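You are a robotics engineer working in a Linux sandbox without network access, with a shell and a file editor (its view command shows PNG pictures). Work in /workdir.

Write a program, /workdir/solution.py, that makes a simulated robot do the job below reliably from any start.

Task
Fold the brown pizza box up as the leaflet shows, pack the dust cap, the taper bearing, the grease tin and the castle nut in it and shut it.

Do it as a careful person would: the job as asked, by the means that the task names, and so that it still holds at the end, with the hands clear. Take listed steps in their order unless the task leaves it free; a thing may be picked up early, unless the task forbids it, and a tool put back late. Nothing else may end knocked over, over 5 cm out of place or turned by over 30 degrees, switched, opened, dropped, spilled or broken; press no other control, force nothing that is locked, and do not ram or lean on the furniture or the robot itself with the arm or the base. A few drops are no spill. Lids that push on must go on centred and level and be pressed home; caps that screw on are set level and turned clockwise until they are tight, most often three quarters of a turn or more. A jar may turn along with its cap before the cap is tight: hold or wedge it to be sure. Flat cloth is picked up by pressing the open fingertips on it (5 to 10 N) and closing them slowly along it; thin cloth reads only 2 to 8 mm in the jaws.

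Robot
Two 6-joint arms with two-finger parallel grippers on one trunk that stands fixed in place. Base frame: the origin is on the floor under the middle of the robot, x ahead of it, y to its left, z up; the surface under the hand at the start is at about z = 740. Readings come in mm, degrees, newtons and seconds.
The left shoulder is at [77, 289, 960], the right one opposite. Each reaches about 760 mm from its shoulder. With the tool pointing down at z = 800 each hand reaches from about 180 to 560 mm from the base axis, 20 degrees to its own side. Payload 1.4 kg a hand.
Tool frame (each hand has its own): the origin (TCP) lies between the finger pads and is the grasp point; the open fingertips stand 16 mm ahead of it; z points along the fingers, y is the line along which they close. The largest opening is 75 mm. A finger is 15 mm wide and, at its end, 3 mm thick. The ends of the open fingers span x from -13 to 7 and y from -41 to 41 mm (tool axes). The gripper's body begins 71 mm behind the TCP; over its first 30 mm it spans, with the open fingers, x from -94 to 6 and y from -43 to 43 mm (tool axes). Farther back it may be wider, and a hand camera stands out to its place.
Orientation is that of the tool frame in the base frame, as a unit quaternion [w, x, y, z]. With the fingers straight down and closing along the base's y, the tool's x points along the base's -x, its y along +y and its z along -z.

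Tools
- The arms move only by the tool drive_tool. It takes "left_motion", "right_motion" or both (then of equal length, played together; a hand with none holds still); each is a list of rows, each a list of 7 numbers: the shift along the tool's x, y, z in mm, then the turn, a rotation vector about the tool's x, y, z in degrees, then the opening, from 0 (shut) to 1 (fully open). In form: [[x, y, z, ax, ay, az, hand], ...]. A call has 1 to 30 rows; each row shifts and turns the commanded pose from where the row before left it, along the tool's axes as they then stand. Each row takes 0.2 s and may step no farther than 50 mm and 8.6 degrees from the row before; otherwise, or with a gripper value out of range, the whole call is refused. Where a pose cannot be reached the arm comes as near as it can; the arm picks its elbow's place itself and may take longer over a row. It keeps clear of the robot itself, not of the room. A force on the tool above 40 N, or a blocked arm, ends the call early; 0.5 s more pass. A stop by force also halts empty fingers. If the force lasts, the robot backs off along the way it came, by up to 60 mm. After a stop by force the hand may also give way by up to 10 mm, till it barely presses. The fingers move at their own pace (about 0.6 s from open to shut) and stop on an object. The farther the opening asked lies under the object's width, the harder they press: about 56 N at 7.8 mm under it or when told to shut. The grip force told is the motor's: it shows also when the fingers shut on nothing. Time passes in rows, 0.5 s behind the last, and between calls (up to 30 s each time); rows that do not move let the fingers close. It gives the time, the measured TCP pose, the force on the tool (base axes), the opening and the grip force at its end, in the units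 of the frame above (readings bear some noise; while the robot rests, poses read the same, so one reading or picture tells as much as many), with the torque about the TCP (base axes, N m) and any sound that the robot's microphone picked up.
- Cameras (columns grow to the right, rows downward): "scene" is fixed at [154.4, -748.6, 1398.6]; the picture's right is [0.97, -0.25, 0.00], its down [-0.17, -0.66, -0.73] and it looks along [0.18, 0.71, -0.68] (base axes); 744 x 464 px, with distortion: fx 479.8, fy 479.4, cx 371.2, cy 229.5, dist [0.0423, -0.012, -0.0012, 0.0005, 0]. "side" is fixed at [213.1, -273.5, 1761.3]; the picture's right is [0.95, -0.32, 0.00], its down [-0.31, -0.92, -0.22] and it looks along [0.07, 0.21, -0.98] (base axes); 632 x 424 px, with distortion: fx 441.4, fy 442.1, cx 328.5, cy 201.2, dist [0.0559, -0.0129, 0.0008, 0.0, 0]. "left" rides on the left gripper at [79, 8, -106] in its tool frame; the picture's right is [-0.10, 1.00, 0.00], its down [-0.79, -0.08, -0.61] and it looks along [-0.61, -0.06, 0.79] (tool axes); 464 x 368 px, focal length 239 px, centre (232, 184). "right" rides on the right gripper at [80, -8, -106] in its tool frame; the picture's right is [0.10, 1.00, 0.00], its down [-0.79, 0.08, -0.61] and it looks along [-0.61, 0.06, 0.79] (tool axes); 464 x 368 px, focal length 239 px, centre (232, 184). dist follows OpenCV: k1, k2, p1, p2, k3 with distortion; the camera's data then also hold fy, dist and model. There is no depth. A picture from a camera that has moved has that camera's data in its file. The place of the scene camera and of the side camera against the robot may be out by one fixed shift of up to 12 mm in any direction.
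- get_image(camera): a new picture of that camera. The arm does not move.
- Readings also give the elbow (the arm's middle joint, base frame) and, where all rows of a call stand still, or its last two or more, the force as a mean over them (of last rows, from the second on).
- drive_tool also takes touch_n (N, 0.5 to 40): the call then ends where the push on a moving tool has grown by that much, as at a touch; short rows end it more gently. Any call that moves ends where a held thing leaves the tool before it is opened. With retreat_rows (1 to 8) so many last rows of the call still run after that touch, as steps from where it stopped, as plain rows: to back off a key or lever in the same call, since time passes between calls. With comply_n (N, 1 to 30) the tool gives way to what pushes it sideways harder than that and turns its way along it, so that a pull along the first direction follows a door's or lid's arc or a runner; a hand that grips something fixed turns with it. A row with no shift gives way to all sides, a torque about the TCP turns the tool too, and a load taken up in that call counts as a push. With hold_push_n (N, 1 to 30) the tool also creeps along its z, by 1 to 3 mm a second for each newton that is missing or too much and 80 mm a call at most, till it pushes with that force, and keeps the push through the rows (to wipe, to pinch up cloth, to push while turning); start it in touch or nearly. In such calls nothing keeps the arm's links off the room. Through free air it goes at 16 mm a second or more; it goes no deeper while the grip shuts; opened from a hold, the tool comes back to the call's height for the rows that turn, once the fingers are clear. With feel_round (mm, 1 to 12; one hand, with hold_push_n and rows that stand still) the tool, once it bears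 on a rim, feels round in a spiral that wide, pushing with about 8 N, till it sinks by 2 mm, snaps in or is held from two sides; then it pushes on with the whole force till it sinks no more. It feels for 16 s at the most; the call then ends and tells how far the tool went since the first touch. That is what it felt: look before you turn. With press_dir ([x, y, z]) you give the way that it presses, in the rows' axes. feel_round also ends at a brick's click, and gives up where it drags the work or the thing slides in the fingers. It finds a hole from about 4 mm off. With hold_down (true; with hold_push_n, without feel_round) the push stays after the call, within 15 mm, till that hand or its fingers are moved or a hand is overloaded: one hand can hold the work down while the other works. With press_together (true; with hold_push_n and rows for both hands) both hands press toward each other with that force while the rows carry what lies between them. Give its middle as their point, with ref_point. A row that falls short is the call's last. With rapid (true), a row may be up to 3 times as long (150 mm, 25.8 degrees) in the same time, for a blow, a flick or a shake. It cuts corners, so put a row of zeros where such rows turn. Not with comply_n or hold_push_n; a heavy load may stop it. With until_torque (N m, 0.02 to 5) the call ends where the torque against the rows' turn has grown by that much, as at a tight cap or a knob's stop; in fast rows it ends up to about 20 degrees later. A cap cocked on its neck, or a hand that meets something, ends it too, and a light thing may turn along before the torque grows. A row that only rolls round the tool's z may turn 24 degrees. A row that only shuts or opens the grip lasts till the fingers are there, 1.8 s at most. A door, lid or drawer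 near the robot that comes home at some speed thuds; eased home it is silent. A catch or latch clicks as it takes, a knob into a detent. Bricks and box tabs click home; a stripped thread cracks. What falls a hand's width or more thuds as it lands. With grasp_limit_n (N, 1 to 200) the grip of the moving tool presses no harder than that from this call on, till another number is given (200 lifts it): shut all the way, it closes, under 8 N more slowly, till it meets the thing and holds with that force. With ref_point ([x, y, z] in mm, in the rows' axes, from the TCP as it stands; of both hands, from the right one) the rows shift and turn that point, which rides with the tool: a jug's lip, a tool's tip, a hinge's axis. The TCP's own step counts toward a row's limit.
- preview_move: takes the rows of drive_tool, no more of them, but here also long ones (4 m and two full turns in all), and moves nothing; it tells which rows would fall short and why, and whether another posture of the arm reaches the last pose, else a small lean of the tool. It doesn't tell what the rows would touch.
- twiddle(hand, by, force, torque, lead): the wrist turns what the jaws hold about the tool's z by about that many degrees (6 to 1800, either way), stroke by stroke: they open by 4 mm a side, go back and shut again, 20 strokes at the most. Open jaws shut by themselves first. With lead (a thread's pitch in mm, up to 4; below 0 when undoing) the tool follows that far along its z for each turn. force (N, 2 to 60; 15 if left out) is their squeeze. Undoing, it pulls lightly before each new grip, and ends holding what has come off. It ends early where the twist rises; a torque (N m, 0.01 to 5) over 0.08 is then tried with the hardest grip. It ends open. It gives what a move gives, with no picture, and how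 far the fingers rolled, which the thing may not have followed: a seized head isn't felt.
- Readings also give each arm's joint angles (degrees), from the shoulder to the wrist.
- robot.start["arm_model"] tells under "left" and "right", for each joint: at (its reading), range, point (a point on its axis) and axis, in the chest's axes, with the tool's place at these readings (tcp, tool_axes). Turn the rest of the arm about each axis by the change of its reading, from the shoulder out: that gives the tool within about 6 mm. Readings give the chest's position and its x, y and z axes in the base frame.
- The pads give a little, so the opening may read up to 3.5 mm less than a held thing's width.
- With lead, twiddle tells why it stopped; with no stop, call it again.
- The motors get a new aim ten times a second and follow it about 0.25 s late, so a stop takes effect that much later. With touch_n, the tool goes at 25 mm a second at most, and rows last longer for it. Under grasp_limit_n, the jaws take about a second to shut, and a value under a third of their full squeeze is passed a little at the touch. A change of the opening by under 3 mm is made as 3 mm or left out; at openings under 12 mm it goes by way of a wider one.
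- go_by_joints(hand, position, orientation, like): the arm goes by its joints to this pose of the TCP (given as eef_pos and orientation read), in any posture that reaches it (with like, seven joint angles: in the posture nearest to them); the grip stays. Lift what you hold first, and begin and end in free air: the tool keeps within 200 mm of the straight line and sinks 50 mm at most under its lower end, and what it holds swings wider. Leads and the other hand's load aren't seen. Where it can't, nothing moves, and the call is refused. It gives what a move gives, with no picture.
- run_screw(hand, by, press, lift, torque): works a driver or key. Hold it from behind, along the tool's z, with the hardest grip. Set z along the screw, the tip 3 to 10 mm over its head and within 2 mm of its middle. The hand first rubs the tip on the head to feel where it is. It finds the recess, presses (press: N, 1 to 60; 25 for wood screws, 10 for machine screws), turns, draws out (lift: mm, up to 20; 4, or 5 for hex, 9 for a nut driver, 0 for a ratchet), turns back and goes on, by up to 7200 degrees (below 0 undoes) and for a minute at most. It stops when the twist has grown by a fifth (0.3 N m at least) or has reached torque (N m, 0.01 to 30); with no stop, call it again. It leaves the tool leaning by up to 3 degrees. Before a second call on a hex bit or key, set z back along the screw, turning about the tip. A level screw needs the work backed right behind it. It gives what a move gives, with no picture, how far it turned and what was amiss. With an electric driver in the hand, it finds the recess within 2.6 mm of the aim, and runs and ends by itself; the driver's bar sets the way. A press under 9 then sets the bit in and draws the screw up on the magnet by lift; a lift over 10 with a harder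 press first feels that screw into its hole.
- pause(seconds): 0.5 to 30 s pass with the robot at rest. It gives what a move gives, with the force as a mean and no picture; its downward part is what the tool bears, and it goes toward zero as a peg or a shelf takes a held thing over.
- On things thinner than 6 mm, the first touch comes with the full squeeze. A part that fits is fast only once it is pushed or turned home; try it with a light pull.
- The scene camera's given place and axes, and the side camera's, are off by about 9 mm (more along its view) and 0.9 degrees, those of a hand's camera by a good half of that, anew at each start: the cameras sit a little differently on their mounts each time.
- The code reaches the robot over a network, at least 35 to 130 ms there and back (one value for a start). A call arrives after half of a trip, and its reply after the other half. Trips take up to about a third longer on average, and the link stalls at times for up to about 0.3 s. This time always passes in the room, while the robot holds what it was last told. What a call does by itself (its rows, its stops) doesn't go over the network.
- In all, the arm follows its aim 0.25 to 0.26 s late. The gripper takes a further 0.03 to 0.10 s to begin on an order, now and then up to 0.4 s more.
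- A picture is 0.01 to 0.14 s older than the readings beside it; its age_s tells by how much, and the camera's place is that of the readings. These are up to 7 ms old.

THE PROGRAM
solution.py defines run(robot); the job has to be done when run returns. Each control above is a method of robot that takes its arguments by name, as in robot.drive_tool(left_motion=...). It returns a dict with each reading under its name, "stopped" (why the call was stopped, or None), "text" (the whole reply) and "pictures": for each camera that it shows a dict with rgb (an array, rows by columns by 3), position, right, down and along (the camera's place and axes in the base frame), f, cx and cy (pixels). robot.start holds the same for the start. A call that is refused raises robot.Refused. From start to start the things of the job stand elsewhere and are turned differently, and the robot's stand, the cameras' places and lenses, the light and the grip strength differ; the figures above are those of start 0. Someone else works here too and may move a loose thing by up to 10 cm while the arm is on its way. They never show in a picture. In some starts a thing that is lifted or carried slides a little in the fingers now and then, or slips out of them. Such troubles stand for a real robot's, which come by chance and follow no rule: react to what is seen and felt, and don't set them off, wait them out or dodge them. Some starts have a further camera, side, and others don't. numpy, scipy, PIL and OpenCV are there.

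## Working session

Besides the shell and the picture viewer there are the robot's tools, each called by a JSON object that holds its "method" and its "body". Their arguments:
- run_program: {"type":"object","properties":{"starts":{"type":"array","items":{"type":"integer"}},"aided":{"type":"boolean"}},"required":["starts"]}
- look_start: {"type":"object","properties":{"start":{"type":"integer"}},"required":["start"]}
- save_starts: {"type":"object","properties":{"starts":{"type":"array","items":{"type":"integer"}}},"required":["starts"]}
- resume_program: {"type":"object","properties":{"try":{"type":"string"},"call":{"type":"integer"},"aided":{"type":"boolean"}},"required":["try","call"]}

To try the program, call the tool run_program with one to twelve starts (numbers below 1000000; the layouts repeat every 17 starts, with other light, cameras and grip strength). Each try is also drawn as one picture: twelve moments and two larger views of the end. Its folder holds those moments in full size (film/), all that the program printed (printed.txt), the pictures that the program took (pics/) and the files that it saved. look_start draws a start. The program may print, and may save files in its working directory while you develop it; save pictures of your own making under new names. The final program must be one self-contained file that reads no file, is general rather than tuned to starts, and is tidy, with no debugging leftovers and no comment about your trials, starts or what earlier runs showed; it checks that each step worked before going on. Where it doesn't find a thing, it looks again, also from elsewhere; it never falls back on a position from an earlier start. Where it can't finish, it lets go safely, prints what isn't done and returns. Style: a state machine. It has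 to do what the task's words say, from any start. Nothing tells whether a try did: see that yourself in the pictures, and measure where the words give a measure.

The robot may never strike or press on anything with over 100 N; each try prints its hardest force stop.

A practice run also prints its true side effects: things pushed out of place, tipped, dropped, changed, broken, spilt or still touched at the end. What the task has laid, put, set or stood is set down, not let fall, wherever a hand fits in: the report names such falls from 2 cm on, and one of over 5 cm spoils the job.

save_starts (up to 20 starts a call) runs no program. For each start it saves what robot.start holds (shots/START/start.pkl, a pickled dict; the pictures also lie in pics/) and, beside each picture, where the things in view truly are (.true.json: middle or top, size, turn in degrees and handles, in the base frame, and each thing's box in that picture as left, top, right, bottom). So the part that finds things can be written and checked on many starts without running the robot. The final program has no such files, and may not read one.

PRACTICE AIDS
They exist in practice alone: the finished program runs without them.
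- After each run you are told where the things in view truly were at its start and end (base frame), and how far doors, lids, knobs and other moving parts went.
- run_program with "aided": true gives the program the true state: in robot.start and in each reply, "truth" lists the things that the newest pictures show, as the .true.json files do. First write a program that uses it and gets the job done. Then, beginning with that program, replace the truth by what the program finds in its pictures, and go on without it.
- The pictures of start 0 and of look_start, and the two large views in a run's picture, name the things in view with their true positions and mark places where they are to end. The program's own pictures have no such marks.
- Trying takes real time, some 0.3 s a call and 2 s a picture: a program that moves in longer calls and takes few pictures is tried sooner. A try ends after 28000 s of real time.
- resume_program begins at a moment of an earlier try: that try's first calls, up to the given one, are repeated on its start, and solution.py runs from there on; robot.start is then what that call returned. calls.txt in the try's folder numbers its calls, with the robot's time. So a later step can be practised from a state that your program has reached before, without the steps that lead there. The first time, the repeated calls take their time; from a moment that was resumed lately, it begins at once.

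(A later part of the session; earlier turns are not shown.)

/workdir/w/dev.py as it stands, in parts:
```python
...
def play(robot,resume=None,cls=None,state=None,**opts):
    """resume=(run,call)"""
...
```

{"method": "run_program", "body": {"starts": [40,42,44,45,46,47,48,49]}}

```text
start 40: the program ran to its end; ended at 1565 s after 662 calls; force stops 0; side effects: none; picture: runs/090_start40/film.png
truly, at the start (base frame, mm): brown pizza box middle [416.0, -185.0, 741.0], turned 19.0 degrees; dust cap middle [338.0, -495.0, 749.0], turned -120.0 degrees; brown pizza box inside top [416.0, -183.0, 743.0], turned 19.0 degrees; taper bearing middle [653.0, -376.0, 749.0], turned -35.0 degrees; grease tin middle [288.0, 312.0, 749.0], turned 45.0 degrees; castle nut middle [299.0, 388.0, 749.0], turned -168.0 degrees; brown pizza box left side middle [313.0, -220.0, 741.0], turned to 0.0 degrees (shut 90.0, open 0.0); brown pizza box left front ear middle [350.0, -329.0, 741.0], turned to -0.0 degrees (shut 90.0, open 0.0); brown pizza box front wall middle [453.0, -293.0, 741.0], turned to -0.0 degrees (shut 90.0, open 0.0); brown pizza box wall top middle [463.0, -321.0, 741.0], turned to -0.0 degrees (shut 90.0, open 0.0); brown pizza box left back ear middle [276.0, -112.0, 741.0], turned to 0.0 degrees (shut 90.0, open 0.0); brown pizza box inner wall middle [472.0, -348.0, 741.0], turned to 0.0 degrees (shut 90.0, open 0.0); brown pizza box back wall middle [380.0, -76.0, 741.0], turned to -0.0 degrees (shut 90.0, open 0.0); brown pizza box right side middle [520.0, -149.0, 741.0], turned to 0.0 degrees (shut 90.0, open 0.0); brown pizza box right front ear middle [557.0, -258.0, 741.0], turned to -0.0 degrees (shut 90.0, open 0.0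); brown pizza box left lid wing middle [249.0, -1.0, 741.0], turned to 0.0 degrees (shut 90.0, open 0.0)
truly, at the end (base frame, mm): brown pizza box middle [384.0, -67.0, 741.0], turned -3.0 degrees; brown pizza box inside top [384.0, -66.0, 743.0], turned -3.0 degrees; taper bearing middle [349.0, -98.0, 752.0], turned 11.0 degrees; grease tin middle [418.0, -35.0, 753.0], turned -136.0 degrees; castle nut middle [358.0, -37.0, 752.0], turned 102.0 degrees; brown pizza box wall top middle [380.0, -153.0, 792.0], turned to 92.7 degrees (shut 90.0, open 0.0); brown pizza box left front ear middle [325.0, -151.0, 767.0], turned to 89.6 degrees (shut 90.0, open 0.0); brown pizza box front wall middle [380.0, -157.0, 767.0], turned to 89.5 degrees (shut 90.0, open 0.0); brown pizza box inner wall middle [380.0, -150.0, 767.0], turned to 86.5 degrees (shut 90.0, open 0.0); brown pizza box lid flap middle [380.0, -145.0, 770.0], turned to 86.7 degrees (shut 90.0, open 0.0); brown pizza box right front ear middle [435.0, -156.0, 767.0], turned to 89.6 degrees (shut 90.0, open 0.0); brown pizza box left side middle [300.0, -64.0, 767.0], turned to 90.0 degrees (shut 90.0, open 0.0); brown pizza box left lid wing middle [305.0, -60.0, 772.0], turned to 91.0 degrees (shut 90.0, open 0.0); brown pizza box lid middle [384.0, -60.0, 792.0], turned to 93.1 degrees (shut 90.0, open 0.0); brown pizza box left back ear middle [332.0, 21.0, 767.0], turned to 89.5 degrees (shut 90.0, open 0.0); brown pizza box right lid wing middle [463.0, -67.0, 772.0], turned to 91.2 degrees (shut 90.0, open 0.0)
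truly, parts that move: brown pizza box left side turns from 90 (shut) to 0 (open) degrees: 0 at the start, 0 to 158.4 on the way, 90 at the end; brown pizza box left front ear turns from 90 (shut) to 0 (open) degrees: -0 at the start, -70.4 to 152.7 on the way, 89.6 at the end; brown pizza box front wall turns from 90 (shut) to 0 (open) degrees: -0 at the start, -0.1 to 90.6 on the way, 89.5 at the end; brown pizza box wall top turns from 90 (shut) to 0 (open) degrees: -0 at the start, -0 to 98 on the way, 92.7 at the end; brown pizza box left back ear turns from 90 (shut) to 0 (open) degrees: 0 at the start, -70.3 to 152.7 on the way, 89.5 at the end; brown pizza box inner wall turns from 90 (shut) to 0 (open) degrees: 0 at the start, 0 to 99.3 on the way, 86.5 at the end; brown pizza box back wall turns from 90 (shut) to 0 (open) degrees: -0 at the start, -2.2 to 90.5 on the way, 87.6 at the end; brown pizza box right side turns from 90 (shut) to 0 (open) degrees: 0 at the start, 0 to 160.4 on the way, 89.6 at the end
wings: the left hand finds no free way to [419. 168. 933.]
The box is folded, packed and shut.

start 42: the program ran to its end; ended at 1666 s after 753 calls; force stops 0; side effects: none; picture: runs/090_start42/film.png
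truly, at the start (base frame, mm): brown pizza box middle [310.0, 134.0, 741.0], turned 6.0 degrees; dust cap middle [244.0, -224.0, 749.0], turned -77.0 degrees; brown pizza box inside top [310.0, 135.0, 743.0], turned 6.0 degrees; taper bearing middle [537.0, -282.0, 749.0], turned 155.0 degrees; grease tin middle [256.0, 552.0, 749.0], turned -93.0 degrees; castle nut middle [469.0, 321.0, 749.0], turned 14.0 degrees; brown pizza box wall top middle [325.0, -9.0, 741.0], turned to -0.0 degrees (shut 90.0, open 0.0); brown pizza box back wall middle [298.0, 248.0, 741.0], turned to -0.0 degrees (shut 90.0, open 0.0); brown pizza box front wall middle [322.0, 19.0, 741.0], turned to -0.0 degrees (shut 90.0, open 0.0); brown pizza box left front ear middle [214.0, 8.0, 741.0], turned to -0.0 degrees (shut 90.0, open 0.0); brown pizza box inner wall middle [329.0, -38.0, 741.0], turned to -0.0 degrees (shut 90.0, open 0.0); brown pizza box lid middle [286.0, 357.0, 741.0], turned to 0.0 degrees (shut 90.0, open 0.0); brown pizza box right back ear middle [407.0, 259.0, 741.0], turned to 0.0 degrees (shut 90.0, open 0.0); brown pizza box right lid wing middle [385.0, 371.0, 741.0], turned to 0.0 degrees (shut 90.0, open 0.0); brown pizza box left lid wing middle [187.0, 349.0, 741.0], turned to 0.0 degrees (shut 90.0, open 0.0); brown pizza box left back ear middle [189.0, 235.0, 741.0], turned to 0.0 degrees (shut 90.0, open 0.0)
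truly, at the end (base frame, mm): brown pizza box middle [387.0, -59.0, 741.0], turned -3.0 degrees; dust cap middle [416.0, -90.0, 752.0], turned 50.0 degrees; brown pizza box inside top [388.0, -57.0, 743.0], turned -3.0 degrees; taper bearing middle [355.0, -88.0, 752.0], turned -82.0 degrees; grease tin middle [229.0, 546.0, 750.0], turned -115.0 degrees; castle nut middle [399.0, 493.0, 749.0], turned 41.0 degrees; brown pizza box lid flap middle [403.0, 235.0, 835.0], turned to 62.5 degrees (shut 90.0, open 0.0); brown pizza box left lid wing middle [320.0, 157.0, 799.0], turned to 91.6 degrees (shut 90.0, open 0.0); brown pizza box wall top middle [383.0, -145.0, 793.0], turned to 88.8 degrees (shut 90.0, open 0.0); brown pizza box lid middle [399.0, 158.0, 780.0], turned to 19.9 degrees (shut 90.0, open 0.0); brown pizza box left front ear middle [329.0, -142.0, 767.0], turned to 89.6 degrees (shut 90.0, open 0.0); brown pizza box front wall middle [383.0, -148.0, 767.0], turned to 89.4 degrees (shut 90.0, open 0.0); brown pizza box inner wall middle [383.0, -141.0, 767.0], turned to 90.4 degrees (shut 90.0, open 0.0); brown pizza box right lid wing middle [477.0, 149.0, 799.0], turned to 91.6 degrees (shut 90.0, open 0.0); brown pizza box right front ear middle [438.0, -147.0, 767.0], turned to 89.6 degrees (shut 90.0, open 0.0); brown pizza box left side middle [304.0, -54.0, 767.0], turned to 90.7 degrees (shut 90.0, open 0.0)
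truly, parts that move: brown pizza box wall top turns from 90 (shut) to 0 (open) degrees: -0 at the start, -0.2 to 98.3 on the way, 88.8 at the end; brown pizza box back wall turns from 90 (shut) to 0 (open) degrees: -0 at the start, -2.2 to 79 on the way, 4.3 at the end; brown pizza box front wall turns from 90 (shut) to 0 (open) degrees: -0 at the start, -0.2 to 90.5 on the way, 89.4 at the end; brown pizza box left front ear turns from 90 (shut) to 0 (open) degrees: -0 at the start, -72.7 to 152.4 on the way, 89.6 at the end; brown pizza box inner wall turns from 90 (shut) to 0 (open) degrees: -0 at the start, -0 to 112.2 on the way, 90.4 at the end; brown pizza box lid turns from 90 (shut) to 0 (open) degrees: 0 at the start, -1 to 55.8 on the way, 19.9 at the end; brown pizza box right back ear turns from 90 (shut) to 0 (open) degrees: 0 at the start, -74.5 to 152.3 on the way, 88 at the end; brown pizza box right lid wing turns from 90 (shut) to 0 (open) degrees: 0 at the start, 0 to 158.2 on the way, 91.6 at the end
packing: the grease tin is not in the jaws
packing: there is no room to take the grease tin
packing: there is no room to set the grease tin down
packing: there is no room to set the grease tin down
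packing: there is no room to set the grease tin down
packing: there is no room to set the grease tin down
packing: 6 tries at the packing of the grease tin have failed
Not done: pack the parts, shut the lid.

start 44: the program ran to its end; ended at 1108 s after 677 calls; force stops 0; side effects: none; picture: runs/090_start44/film.png
truly, at the start (base frame, mm): brown pizza box middle [290.0, -5.0, 741.0], turned 18.0 degrees; dust cap middle [380.0, -444.0, 749.0], turned 38.0 degrees; brown pizza box inside top [290.0, -3.0, 743.0], turned 18.0 degrees; taper bearing middle [220.0, -367.0, 749.0], turned -127.0 degrees; grease tin middle [408.0, 328.0, 749.0], turned 16.0 degrees; castle nut middle [522.0, 99.0, 749.0], turned 3.0 degrees; brown pizza box wall top middle [334.0, -141.0, 741.0], turned to -0.0 degrees (shut 90.0, open 0.0); brown pizza box front wall middle [325.0, -114.0, 741.0], turned to -0.0 degrees (shut 90.0, open 0.0); brown pizza box inner wall middle [343.0, -169.0, 741.0], turned to -0.0 degrees (shut 90.0, open 0.0); brown pizza box left front ear middle [221.0, -148.0, 741.0], turned to -0.0 degrees (shut 90.0, open 0.0); brown pizza box lid flap middle [189.0, 308.0, 741.0], turned to 0.0 degrees (shut 90.0, open 0.0); brown pizza box right lid wing middle [314.0, 242.0, 741.0], turned to 0.0 degrees (shut 90.0, open 0.0); brown pizza box right front ear middle [430.0, -80.0, 741.0], turned to -0.0 degrees (shut 90.0, open 0.0); brown pizza box left side middle [186.0, -39.0, 741.0], turned to -0.0 degrees (shut 90.0, open 0.0); brown pizza box lid middle [221.0, 209.0, 741.0], turned to -0.0 degrees (shut 90.0, open 0.0); brown pizza box right side middle [394.0, 29.0, 741.0], turned to -0.0 degrees (shut 90.0, open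 0.0)
truly, at the end (base frame, mm): brown pizza box middle [290.0, -5.0, 741.0], turned 18.0 degrees; dust cap middle [380.0, -444.0, 749.0], turned 38.0 degrees; brown pizza box inside top [290.0, -3.0, 743.0], turned 18.0 degrees; taper bearing middle [204.0, -314.0, 749.0], turned -131.0 degrees; grease tin middle [408.0, 328.0, 749.0], turned 16.0 degrees; castle nut middle [522.0, 99.0, 749.0], turned 3.0 degrees; brown pizza box right lid wing middle [314.0, 242.0, 741.0], turned to 0.0 degrees (shut 90.0, open 0.0); brown pizza box lid flap middle [189.0, 308.0, 741.0], turned to 0.0 degrees (shut 90.0, open 0.0); brown pizza box lid middle [221.0, 209.0, 741.0], turned to -0.0 degrees (shut 90.0, open 0.0); brown pizza box inner wall middle [343.0, -169.0, 741.0], turned to -0.0 degrees (shut 90.0, open 0.0); brown pizza box left front ear middle [221.0, -148.0, 741.0], turned to -0.0 degrees (shut 90.0, open 0.0); brown pizza box right back ear middle [359.0, 138.0, 741.0], turned to 0.0 degrees (shut 90.0, open 0.0); brown pizza box wall top middle [334.0, -141.0, 741.0], turned to -0.0 degrees (shut 90.0, open 0.0); brown pizza box left lid wing middle [125.0, 181.0, 741.0], turned to 0.0 degrees (shut 90.0, open 0.0); brown pizza box back wall middle [255.0, 104.0, 741.0], turned to -0.0 degrees (shut 90.0, open 0.0); brown pizza box front wall middle [325.0, -114.0, 741.0], turned to -0.0 degrees (shut 90.0, open 0.0)
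truly, parts that move: brown pizza box wall top turns from 90 (shut) to 0 (open) degrees: -0 at the start, -0 to -0 on the way, -0 at the end; brown pizza box front wall turns from 90 (shut) to 0 (open) degrees: -0 at the start, -0 to -0 on the way, -0 at the end; brown pizza box inner wall turns from 90 (shut) to 0 (open) degrees: -0 at the start, -0 to -0 on the way, -0 at the end; brown pizza box left front ear turns from 90 (shut) to 0 (open) degrees: -0 at the start, -0 to -0 on the way, -0 at the end; brown pizza box lid flap turns from 90 (shut) to 0 (open) degrees: 0 at the start, 0 to 0 on the way, 0 at the end; brown pizza box right lid wing turns from 90 (shut) to 0 (open) degrees: 0 at the start, 0 to 0 on the way, 0 at the end; brown pizza box right front ear turns from 90 (shut) to 0 (open) degrees: -0 at the start, -0 to -0 on the way, -0 at the end; brown pizza box left side turns from 90 (shut) to 0 (open) degrees: -0 at the start, -0 to -0 on the way, -0 at the end
clearing: the taper bearing is not in the jaws
clearing: the taper bearing is not to be seen
clearing: the taper bearing is not to be seen
clearing: the taper bearing is not to be seen
clearing: the taper bearing is not to be seen
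clearing: the taper bearing is not to be seen
clearing: the taper bearing is not to be seen
clearing: the taper bearing is not to be seen
clearing: the taper bearing is not to be seen
Not done: clear a place for folding, bring the blank within reach, fold the sides up, fold the ears in, roll the front wall over, fold the back wall up, fold the wings in, fold the flap in, pack the parts, shut the lid.

start 45: the program ran to its end; ended at 1586 s after 682 calls; force stops 0; side effects: none; picture: runs/090_start45/film.png
truly, at the start (base frame, mm): brown pizza box middle [508.0, -46.0, 741.0], turned -167.0 degrees; dust cap middle [365.0, -376.0, 749.0], turned 57.0 degrees; brown pizza box inside top [508.0, -48.0, 743.0], turned -167.0 degrees; taper bearing middle [600.0, -443.0, 749.0], turned -81.0 degrees; grease tin middle [396.0, 357.0, 749.0], turned -97.0 degrees; castle nut middle [314.0, 253.0, 749.0], turned -46.0 degrees; brown pizza box right front ear middle [375.0, 42.0, 741.0], turned to -0.0 degrees (shut 90.0, open 0.0); brown pizza box right side middle [401.0, -71.0, 741.0], turned to 0.0 degrees (shut 90.0, open 0.0); brown pizza box right back ear middle [427.0, -182.0, 741.0], turned to 0.0 degrees (shut 90.0, open 0.0); brown pizza box inner wall middle [469.0, 122.0, 741.0], turned to 0.0 degrees (shut 90.0, open 0.0); brown pizza box wall top middle [476.0, 94.0, 741.0], turned to -0.0 degrees (shut 90.0, open 0.0); brown pizza box right lid wing middle [462.0, -290.0, 741.0], turned to 0.0 degrees (shut 90.0, open 0.0); brown pizza box front wall middle [482.0, 66.0, 741.0], turned to -0.0 degrees (shut 90.0, open 0.0); brown pizza box back wall middle [533.0, -158.0, 741.0], turned to -0.0 degrees (shut 90.0, open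 0.0); brown pizza box lid middle [558.0, -265.0, 741.0], turned to 0.0 degrees (shut 90.0, open 0.0); brown pizza box left front ear middle [589.0, 91.0, 741.0], turned to -0.0 degrees (shut 90.0, open 0.0)
truly, at the end (base frame, mm): brown pizza box middle [382.0, 68.0, 741.0], turned -177.0 degrees; brown pizza box inside top [382.0, 67.0, 743.0], turned -177.0 degrees; taper bearing middle [354.0, 34.0, 752.0], turned -22.0 degrees; grease tin middle [413.0, 102.0, 753.0], turned 135.0 degrees; castle nut middle [351.0, 100.0, 752.0], turned -64.0 degrees; brown pizza box wall top middle [377.0, 154.0, 792.0], turned to 92.0 degrees (shut 90.0, open 0.0); brown pizza box right front ear middle [323.0, 151.0, 767.0], turned to 89.6 degrees (shut 90.0, open 0.0); brown pizza box front wall middle [377.0, 158.0, 767.0], turned to 89.5 degrees (shut 90.0, open 0.0); brown pizza box inner wall middle [377.0, 151.0, 767.0], turned to 87.2 degrees (shut 90.0, open 0.0); brown pizza box lid flap middle [378.0, 146.0, 772.0], turned to 87.2 degrees (shut 90.0, open 0.0); brown pizza box left front ear middle [432.0, 157.0, 767.0], turned to 89.6 degrees (shut 90.0, open 0.0); brown pizza box right side middle [298.0, 64.0, 767.0], turned to 90.2 degrees (shut 90.0, open 0.0); brown pizza box right lid wing middle [303.0, 60.0, 773.0], turned to 90.0 degrees (shut 90.0, open 0.0); brown pizza box lid middle [383.0, 61.0, 793.0], turned to 92.4 degrees (shut 90.0, open 0.0); brown pizza box right back ear middle [332.0, -21.0, 767.0], turned to 89.5 degrees (shut 90.0, open 0.0); brown pizza box left lid wing middle [462.0, 69.0, 773.0], turned to 90.7 degrees (shut 90.0, open 0.0)
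truly, parts that move: brown pizza box right front ear turns from 90 (shut) to 0 (open) degrees: -0 at the start, -73.5 to 152.6 on the way, 89.6 at the end; brown pizza box right side turns from 90 (shut) to 0 (open) degrees: 0 at the start, 0 to 159.4 on the way, 90.2 at the end; brown pizza box right back ear turns from 90 (shut) to 0 (open) degrees: 0 at the start, -73.5 to 152.4 on the way, 89.5 at the end; brown pizza box inner wall turns from 90 (shut) to 0 (open) degrees: 0 at the start, 0 to 100.6 on the way, 87.2 at the end; brown pizza box wall top turns from 90 (shut) to 0 (open) degrees: -0 at the start, -0.1 to 98 on the way, 92 at the end; brown pizza box right lid wing turns from 90 (shut) to 0 (open) degrees: 0 at the start, 0 to 156.6 on the way, 90 at the end; brown pizza box front wall turns from 90 (shut) to 0 (open) degrees: -0 at the start, -0 to 90.6 on the way, 89.5 at the end; brown pizza box back wall turns from 90 (shut) to 0 (open) degrees: -0 at the start, -2.2 to 90.5 on the way, 87.5 at the end
packing: stopped in row 4 (right hand): the held thing left the tool; the commanded pose is now the measured one
The box is folded, packed and shut.

start 46: the program ran to its end; ended at 1515 s after 645 calls; force stops 0; side effects: none; picture: runs/090_start46/film.png
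truly, at the start (base frame, mm): brown pizza box middle [491.0, 22.0, 741.0], turned -11.0 degrees; dust cap middle [299.0, -281.0, 749.0], turned -37.0 degrees; brown pizza box inside top [492.0, 24.0, 743.0], turned -11.0 degrees; taper bearing middle [397.0, -302.0, 749.0], turned 20.0 degrees; grease tin middle [354.0, 414.0, 749.0], turned 63.0 degrees; castle nut middle [484.0, 504.0, 749.0], turned 93.0 degrees; brown pizza box left front ear middle [363.0, -70.0, 741.0], turned to -0.0 degrees (shut 90.0, open 0.0); brown pizza box left back ear middle [405.0, 155.0, 741.0], turned to 0.0 degrees (shut 90.0, open 0.0); brown pizza box left lid wing middle [436.0, 265.0, 741.0], turned to 0.0 degrees (shut 90.0, open 0.0); brown pizza box left side middle [384.0, 43.0, 741.0], turned to 0.0 degrees (shut 90.0, open 0.0); brown pizza box front wall middle [470.0, -90.0, 741.0], turned to -0.0 degrees (shut 90.0, open 0.0); brown pizza box wall top middle [465.0, -119.0, 741.0], turned to -0.0 degrees (shut 90.0, open 0.0); brown pizza box inner wall middle [460.0, -147.0, 741.0], turned to 0.0 degrees (shut 90.0, open 0.0); brown pizza box lid middle [533.0, 243.0, 741.0], turned to 0.0 degrees (shut 90.0, open 0.0); brown pizza box back wall middle [513.0, 135.0, 741.0], turned to -0.0 degrees (shut 90.0, open 0.0); brown pizza box lid flap middle [552.0, 346.0, 741.0], turned to 0.0 degrees (shut 90.0, open 0.0)
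truly, at the end (base frame, mm): brown pizza box middle [402.0, -64.0, 741.0], turned -4.0 degrees; dust cap middle [431.0, -101.0, 752.0], turned 33.0 degrees; brown pizza box inside top [403.0, -63.0, 743.0], turned -4.0 degrees; taper bearing middle [368.0, -98.0, 752.0], turned 54.0 degrees; castle nut middle [372.0, -29.0, 752.0], turned 44.0 degrees; brown pizza box wall top middle [397.0, -150.0, 792.0], turned to 90.6 degrees (shut 90.0, open 0.0); brown pizza box left front ear middle [343.0, -146.0, 767.0], turned to 89.6 degrees (shut 90.0, open 0.0); brown pizza box front wall middle [397.0, -153.0, 767.0], turned to 89.4 degrees (shut 90.0, open 0.0); brown pizza box lid flap middle [398.0, -142.0, 774.0], turned to 87.9 degrees (shut 90.0, open 0.0); brown pizza box inner wall middle [397.0, -146.0, 767.0], turned to 88.6 degrees (shut 90.0, open 0.0); brown pizza box right front ear middle [452.0, -153.0, 767.0], turned to 89.6 degrees (shut 90.0, open 0.0); brown pizza box left lid wing middle [323.0, -56.0, 774.0], turned to 89.2 degrees (shut 90.0, open 0.0); brown pizza box left side middle [319.0, -59.0, 767.0], turned to 90.4 degrees (shut 90.0, open 0.0); brown pizza box lid middle [403.0, -57.0, 794.0], turned to 91.7 degrees (shut 90.0, open 0.0); brown pizza box left back ear middle [353.0, 25.0, 767.0], turned to 89.5 degrees (shut 90.0, open 0.0); brown pizza box right lid wing middle [482.0, -66.0, 774.0], turned to 89.9 degrees (shut 90.0, open 0.0)
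truly, parts that move: brown pizza box left front ear turns from 90 (shut) to 0 (open) degrees: -0 at the start, -69.1 to 151.5 on the way, 89.6 at the end; brown pizza box left back ear turns from 90 (shut) to 0 (open) degrees: 0 at the start, -69.1 to 150.9 on the way, 89.5 at the end; brown pizza box left lid wing turns from 90 (shut) to 0 (open) degrees: 0 at the start, 0 to 154.4 on the way, 89.2 at the end; brown pizza box left side turns from 90 (shut) to 0 (open) degrees: 0 at the start, 0 to 158 on the way, 90.4 at the end; brown pizza box front wall turns from 90 (shut) to 0 (open) degrees: -0 at the start, -0.1 to 90.6 on the way, 89.4 at the end; brown pizza box wall top turns from 90 (shut) to 0 (open) degrees: -0 at the start, -0 to 98.2 on the way, 90.6 at the end; brown pizza box inner wall turns from 90 (shut) to 0 (open) degrees: 0 at the start, 0 to 103.8 on the way, 88.6 at the end; brown pizza box lid turns from 90 (shut) to 0 (open) degrees: 0 at the start, -1 to 91.7 on the way, 91.7 at the end
packing: stopped in row 6 (left hand): the held thing left the tool; the commanded pose is now the measured one
The box is folded, packed and shut.

start 47: the program ran to its end; ended at 1579 s after 657 calls; force stops 0; side effects: none; picture: runs/090_start47/film.png
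truly, at the start (base frame, mm): brown pizza box middle [390.0, -109.0, 741.0], turned 7.0 degrees; dust cap middle [346.0, -384.0, 749.0], turned 177.0 degrees; brown pizza box inside top [389.0, -107.0, 743.0], turned 7.0 degrees; taper bearing middle [432.0, -500.0, 749.0], turned 83.0 degrees; grease tin middle [467.0, 290.0, 749.0], turned -107.0 degrees; castle nut middle [645.0, 208.0, 749.0], turned -149.0 degrees; brown pizza box left front ear middle [295.0, -237.0, 741.0], turned to -0.0 degrees (shut 90.0, open 0.0); brown pizza box lid middle [362.0, 113.0, 741.0], turned to 0.0 degrees (shut 90.0, open 0.0); brown pizza box left lid wing middle [263.0, 104.0, 741.0], turned to 0.0 degrees (shut 90.0, open 0.0); brown pizza box back wall middle [375.0, 5.0, 741.0], turned to -0.0 degrees (shut 90.0, open 0.0); brown pizza box wall top middle [407.0, -252.0, 741.0], turned to -0.0 degrees (shut 90.0, open 0.0); brown pizza box inner wall middle [411.0, -280.0, 741.0], turned to -0.0 degrees (shut 90.0, open 0.0); brown pizza box front wall middle [404.0, -223.0, 741.0], turned to -0.0 degrees (shut 90.0, open 0.0); brown pizza box left back ear middle [267.0, -9.0, 741.0], turned to 0.0 degrees (shut 90.0, open 0.0); brown pizza box lid flap middle [349.0, 218.0, 741.0], turned to 0.0 degrees (shut 90.0, open 0.0); brown pizza box right lid wing middle [460.0, 129.0, 741.0], turned to 0.0 degrees (shut 90.0, open 0.0)
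truly, at the end (base frame, mm): brown pizza box middle [387.0, -63.0, 741.0], turned -2.0 degrees; brown pizza box inside top [387.0, -61.0, 743.0], turned -2.0 degrees; grease tin middle [430.0, -29.0, 753.0], turned 123.0 degrees; castle nut middle [360.0, -28.0, 752.0], turned 162.0 degrees; brown pizza box wall top middle [383.0, -149.0, 793.0], turned to 90.2 degrees (shut 90.0, open 0.0); brown pizza box left front ear middle [329.0, -147.0, 766.0], turned to 89.6 degrees (shut 90.0, open 0.0); brown pizza box front wall middle [383.0, -152.0, 767.0], turned to 89.4 degrees (shut 90.0, open 0.0); brown pizza box inner wall middle [384.0, -145.0, 767.0], turned to 89.0 degrees (shut 90.0, open 0.0); brown pizza box lid flap middle [384.0, -141.0, 767.0], turned to 85.9 degrees (shut 90.0, open 0.0); brown pizza box right front ear middle [438.0, -151.0, 767.0], turned to 89.6 degrees (shut 90.0, open 0.0); brown pizza box left side middle [304.0, -60.0, 767.0], turned to 91.2 degrees (shut 90.0, open 0.0); brown pizza box left lid wing middle [308.0, -55.0, 770.0], turned to 89.6 degrees (shut 90.0, open 0.0); brown pizza box lid middle [387.0, -56.0, 790.0], turned to 93.9 degrees (shut 90.0, open 0.0); brown pizza box left back ear middle [336.0, 25.0, 766.0], turned to 89.5 degrees (shut 90.0, open 0.0); brown pizza box right lid wing middle [466.0, -62.0, 770.0], turned to 91.5 degrees (shut 90.0, open 0.0); brown pizza box right side middle [471.0, -67.0, 767.0], turned to 90.1 degrees (shut 90.0, open 0.0)
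truly, parts that move: brown pizza box left front ear turns from 90 (shut) to 0 (open) degrees: -0 at the start, -73.5 to 152.7 on the way, 89.6 at the end; brown pizza box lid turns from 90 (shut) to 0 (open) degrees: 0 at the start, -1 to 93.9 on the way, 93.9 at the end; brown pizza box left lid wing turns from 90 (shut) to 0 (open) degrees: 0 at the start, -0.8 to 154.6 on the way, 89.6 at the end; brown pizza box back wall turns from 90 (shut) to 0 (open) degrees: -0 at the start, -2.1 to 90.5 on the way, 87.6 at the end; brown pizza box wall top turns from 90 (shut) to 0 (open) degrees: -0 at the start, -0 to 98.4 on the way, 90.2 at the end; brown pizza box inner wall turns from 90 (shut) to 0 (open) degrees: -0 at the start, -0 to 108.8 on the way, 89 at the end; brown pizza box front wall turns from 90 (shut) to 0 (open) degrees: -0 at the start, -0 to 90.6 on the way, 89.4 at the end; brown pizza box left back ear turns from 90 (shut) to 0 (open) degrees: 0 at the start, -73.4 to 151.7 on the way, 89.5 at the end
wings: the left hand finds no free way to [422. 168. 931.]
The box is folded, packed and shut.

start 48: the program ran to its end; ended at 1556 s after 653 calls; force stops 0; side effects: none; picture: runs/090_start48/film.png
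truly, at the start (base frame, mm): brown pizza box middle [408.0, -96.0, 741.0], turned -19.0 degrees; dust cap middle [375.0, -377.0, 749.0], turned 5.0 degrees; brown pizza box inside top [408.0, -94.0, 743.0], turned -19.0 degrees; taper bearing middle [604.0, -317.0, 749.0], turned -63.0 degrees; grease tin middle [330.0, 361.0, 749.0], turned 85.0 degrees; castle nut middle [594.0, 318.0, 749.0], turned -172.0 degrees; brown pizza box front wall middle [370.0, -204.0, 741.0], turned to -0.0 degrees (shut 90.0, open 0.0); brown pizza box wall top middle [360.0, -231.0, 741.0], turned to -0.0 degrees (shut 90.0, open 0.0); brown pizza box inner wall middle [351.0, -258.0, 741.0], turned to -0.0 degrees (shut 90.0, open 0.0); brown pizza box left front ear middle [266.0, -168.0, 741.0], turned to -0.0 degrees (shut 90.0, open 0.0); brown pizza box right front ear middle [473.0, -241.0, 741.0], turned to -0.0 degrees (shut 90.0, open 0.0); brown pizza box left side middle [304.0, -59.0, 741.0], turned to 0.0 degrees (shut 90.0, open 0.0); brown pizza box left back ear middle [342.0, 48.0, 741.0], turned to 0.0 degrees (shut 90.0, open 0.0); brown pizza box right side middle [511.0, -132.0, 741.0], turned to 0.0 degrees (shut 90.0, open 0.0); brown pizza box left lid wing middle [389.0, 152.0, 741.0], turned to 0.0 degrees (shut 90.0, open 0.0); brown pizza box back wall middle [446.0, 13.0, 741.0], turned to -0.0 degrees (shut 90.0, open 0.0)
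truly, at the end (base frame, mm): brown pizza box middle [390.0, -60.0, 741.0], turned -2.0 degrees; dust cap middle [419.0, -95.0, 752.0], turned 138.0 degrees; brown pizza box inside top [390.0, -59.0, 743.0], turned -2.0 degrees; taper bearing middle [358.0, -91.0, 752.0], turned -26.0 degrees; grease tin middle [418.0, -25.0, 753.0], turned -60.0 degrees; castle nut middle [356.0, -21.0, 752.0], turned 171.0 degrees; brown pizza box wall top middle [386.0, -146.0, 792.0], turned to 91.7 degrees (shut 90.0, open 0.0); brown pizza box left front ear middle [332.0, -144.0, 767.0], turned to 89.6 degrees (shut 90.0, open 0.0); brown pizza box front wall middle [386.0, -150.0, 767.0], turned to 89.5 degrees (shut 90.0, open 0.0); brown pizza box inner wall middle [386.0, -143.0, 767.0], turned to 87.5 degrees (shut 90.0, open 0.0); brown pizza box lid flap middle [387.0, -138.0, 770.0], turned to 86.9 degrees (shut 90.0, open 0.0); brown pizza box right front ear middle [441.0, -149.0, 767.0], turned to 89.6 degrees (shut 90.0, open 0.0); brown pizza box left side middle [306.0, -57.0, 767.0], turned to 90.1 degrees (shut 90.0, open 0.0); brown pizza box left lid wing middle [311.0, -53.0, 772.0], turned to 90.6 degrees (shut 90.0, open 0.0); brown pizza box lid middle [390.0, -53.0, 792.0], turned to 92.8 degrees (shut 90.0, open 0.0); brown pizza box left back ear middle [338.0, 28.0, 767.0], turned to 89.5 degrees (shut 90.0, open 0.0)
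truly, parts that move: brown pizza box front wall turns from 90 (shut) to 0 (open) degrees: -0 at the start, -0 to 90.6 on the way, 89.5 at the end; brown pizza box wall top turns from 90 (shut) to 0 (open) degrees: -0 at the start, -0 to 98.3 on the way, 91.7 at the end; brown pizza box inner wall turns from 90 (shut) to 0 (open) degrees: -0 at the start, -0 to 103 on the way, 87.5 at the end; brown pizza box left front ear turns from 90 (shut) to 0 (open) degrees: -0 at the start, -76.3 to 151.4 on the way, 89.6 at the end; brown pizza box right front ear turns from 90 (shut) to 0 (open) degrees: -0 at the start, -75.6 to 151.5 on the way, 89.6 at the end; brown pizza box left side turns from 90 (shut) to 0 (open) degrees: 0 at the start, 0 to 160.2 on the way, 90.1 at the end; brown pizza box left back ear turns from 90 (shut) to 0 (open) degrees: 0 at the start, -74.2 to 152.3 on the way, 89.5 at the end; brown pizza box right side turns from 90 (shut) to 0 (open) degrees: 0 at the start, 0 to 160 on the way, 89.4 at the end
The box is folded, packed and shut.

start 49: the program ran to its end; ended at 1543 s after 649 calls; force stops 0; side effects: none; picture: runs/090_start49/film.png
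truly, at the start (base frame, mm): brown pizza box middle [433.0, 36.0, 741.0], turned 8.0 degrees; dust cap middle [308.0, -211.0, 749.0], turned 71.0 degrees; brown pizza box inside top [433.0, 38.0, 743.0], turned 8.0 degrees; taper bearing middle [242.0, -6.0, 749.0], turned -170.0 degrees; grease tin middle [589.0, 337.0, 749.0], turned -11.0 degrees; castle nut middle [439.0, 486.0, 749.0], turned 51.0 degrees; brown pizza box left lid wing middle [302.0, 247.0, 741.0], turned to 0.0 degrees (shut 90.0, open 0.0); brown pizza box lid middle [401.0, 258.0, 741.0], turned to 0.0 degrees (shut 90.0, open 0.0); brown pizza box lid flap middle [386.0, 362.0, 741.0], turned to 0.0 degrees (shut 90.0, open 0.0); brown pizza box left back ear middle [308.0, 134.0, 741.0], turned to 0.0 degrees (shut 90.0, open 0.0); brown pizza box back wall middle [417.0, 150.0, 741.0], turned to -0.0 degrees (shut 90.0, open 0.0); brown pizza box right lid wing middle [499.0, 275.0, 741.0], turned to 0.0 degrees (shut 90.0, open 0.0); brown pizza box left front ear middle [341.0, -93.0, 741.0], turned to -0.0 degrees (shut 90.0, open 0.0); brown pizza box left side middle [324.0, 21.0, 741.0], turned to 0.0 degrees (shut 90.0, open 0.0); brown pizza box right back ear middle [525.0, 165.0, 741.0], turned to 0.0 degrees (shut 90.0, open 0.0); brown pizza box front wall middle [449.0, -78.0, 741.0], turned to -0.0 degrees (shut 90.0, open 0.0)
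truly, at the end (base frame, mm): brown pizza box middle [387.0, -59.0, 741.0], turned -3.0 degrees; dust cap middle [415.0, -94.0, 752.0], turned 126.0 degrees; brown pizza box inside top [387.0, -58.0, 743.0], turned -3.0 degrees; taper bearing middle [354.0, -90.0, 752.0], turned -179.0 degrees; grease tin middle [418.0, -24.0, 753.0], turned -132.0 degrees; castle nut middle [355.0, -21.0, 752.0], turned -18.0 degrees; brown pizza box wall top middle [382.0, -145.0, 792.0], turned to 92.0 degrees (shut 90.0, open 0.0); brown pizza box left front ear middle [327.0, -142.0, 767.0], turned to 89.6 degrees (shut 90.0, open 0.0); brown pizza box front wall middle [382.0, -149.0, 767.0], turned to 89.5 degrees (shut 90.0, open 0.0); brown pizza box inner wall middle [382.0, -142.0, 767.0], turned to 87.2 degrees (shut 90.0, open 0.0); brown pizza box lid flap middle [382.0, -137.0, 770.0], turned to 86.8 degrees (shut 90.0, open 0.0); brown pizza box right front ear middle [436.0, -148.0, 767.0], turned to 89.6 degrees (shut 90.0, open 0.0); brown pizza box left side middle [303.0, -55.0, 767.0], turned to 90.0 degrees (shut 90.0, open 0.0); brown pizza box left lid wing middle [308.0, -51.0, 772.0], turned to 90.8 degrees (shut 90.0, open 0.0); brown pizza box lid middle [387.0, -52.0, 792.0], turned to 92.9 degrees (shut 90.0, open 0.0); brown pizza box left back ear middle [336.0, 30.0, 767.0], turned to 89.5 degrees (shut 90.0, open 0.0)
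truly, parts that move: brown pizza box left lid wing turns from 90 (shut) to 0 (open) degrees: 0 at the start, 0 to 157.1 on the way, 90.8 at the end; brown pizza box lid turns from 90 (shut) to 0 (open) degrees: 0 at the start, -1 to 92.9 on the way, 92.9 at the end; brown pizza box lid flap turns from 90 (shut) to 0 (open) degrees: 0 at the start, -19 to 110.8 on the way, 86.8 at the end; brown pizza box left back ear turns from 90 (shut) to 0 (open) degrees: 0 at the start, -73.5 to 152.4 on the way, 89.5 at the end; brown pizza box back wall turns from 90 (shut) to 0 (open) degrees: -0 at the start, -2.1 to 90.5 on the way, 87.6 at the end; brown pizza box right lid wing turns from 90 (shut) to 0 (open) degrees: 0 at the start, 0 to 158.1 on the way, 90.9 at the end; brown pizza box left front ear turns from 90 (shut) to 0 (open) degrees: -0 at the start, -73.5 to 151.3 on the way, 89.6 at the end; brown pizza box left side turns from 90 (shut) to 0 (open) degrees: 0 at the start, 0 to 159.4 on the way, 90 at the end
clearing: the dust cap is not in the jaws
The box is folded, packed and shut.
```

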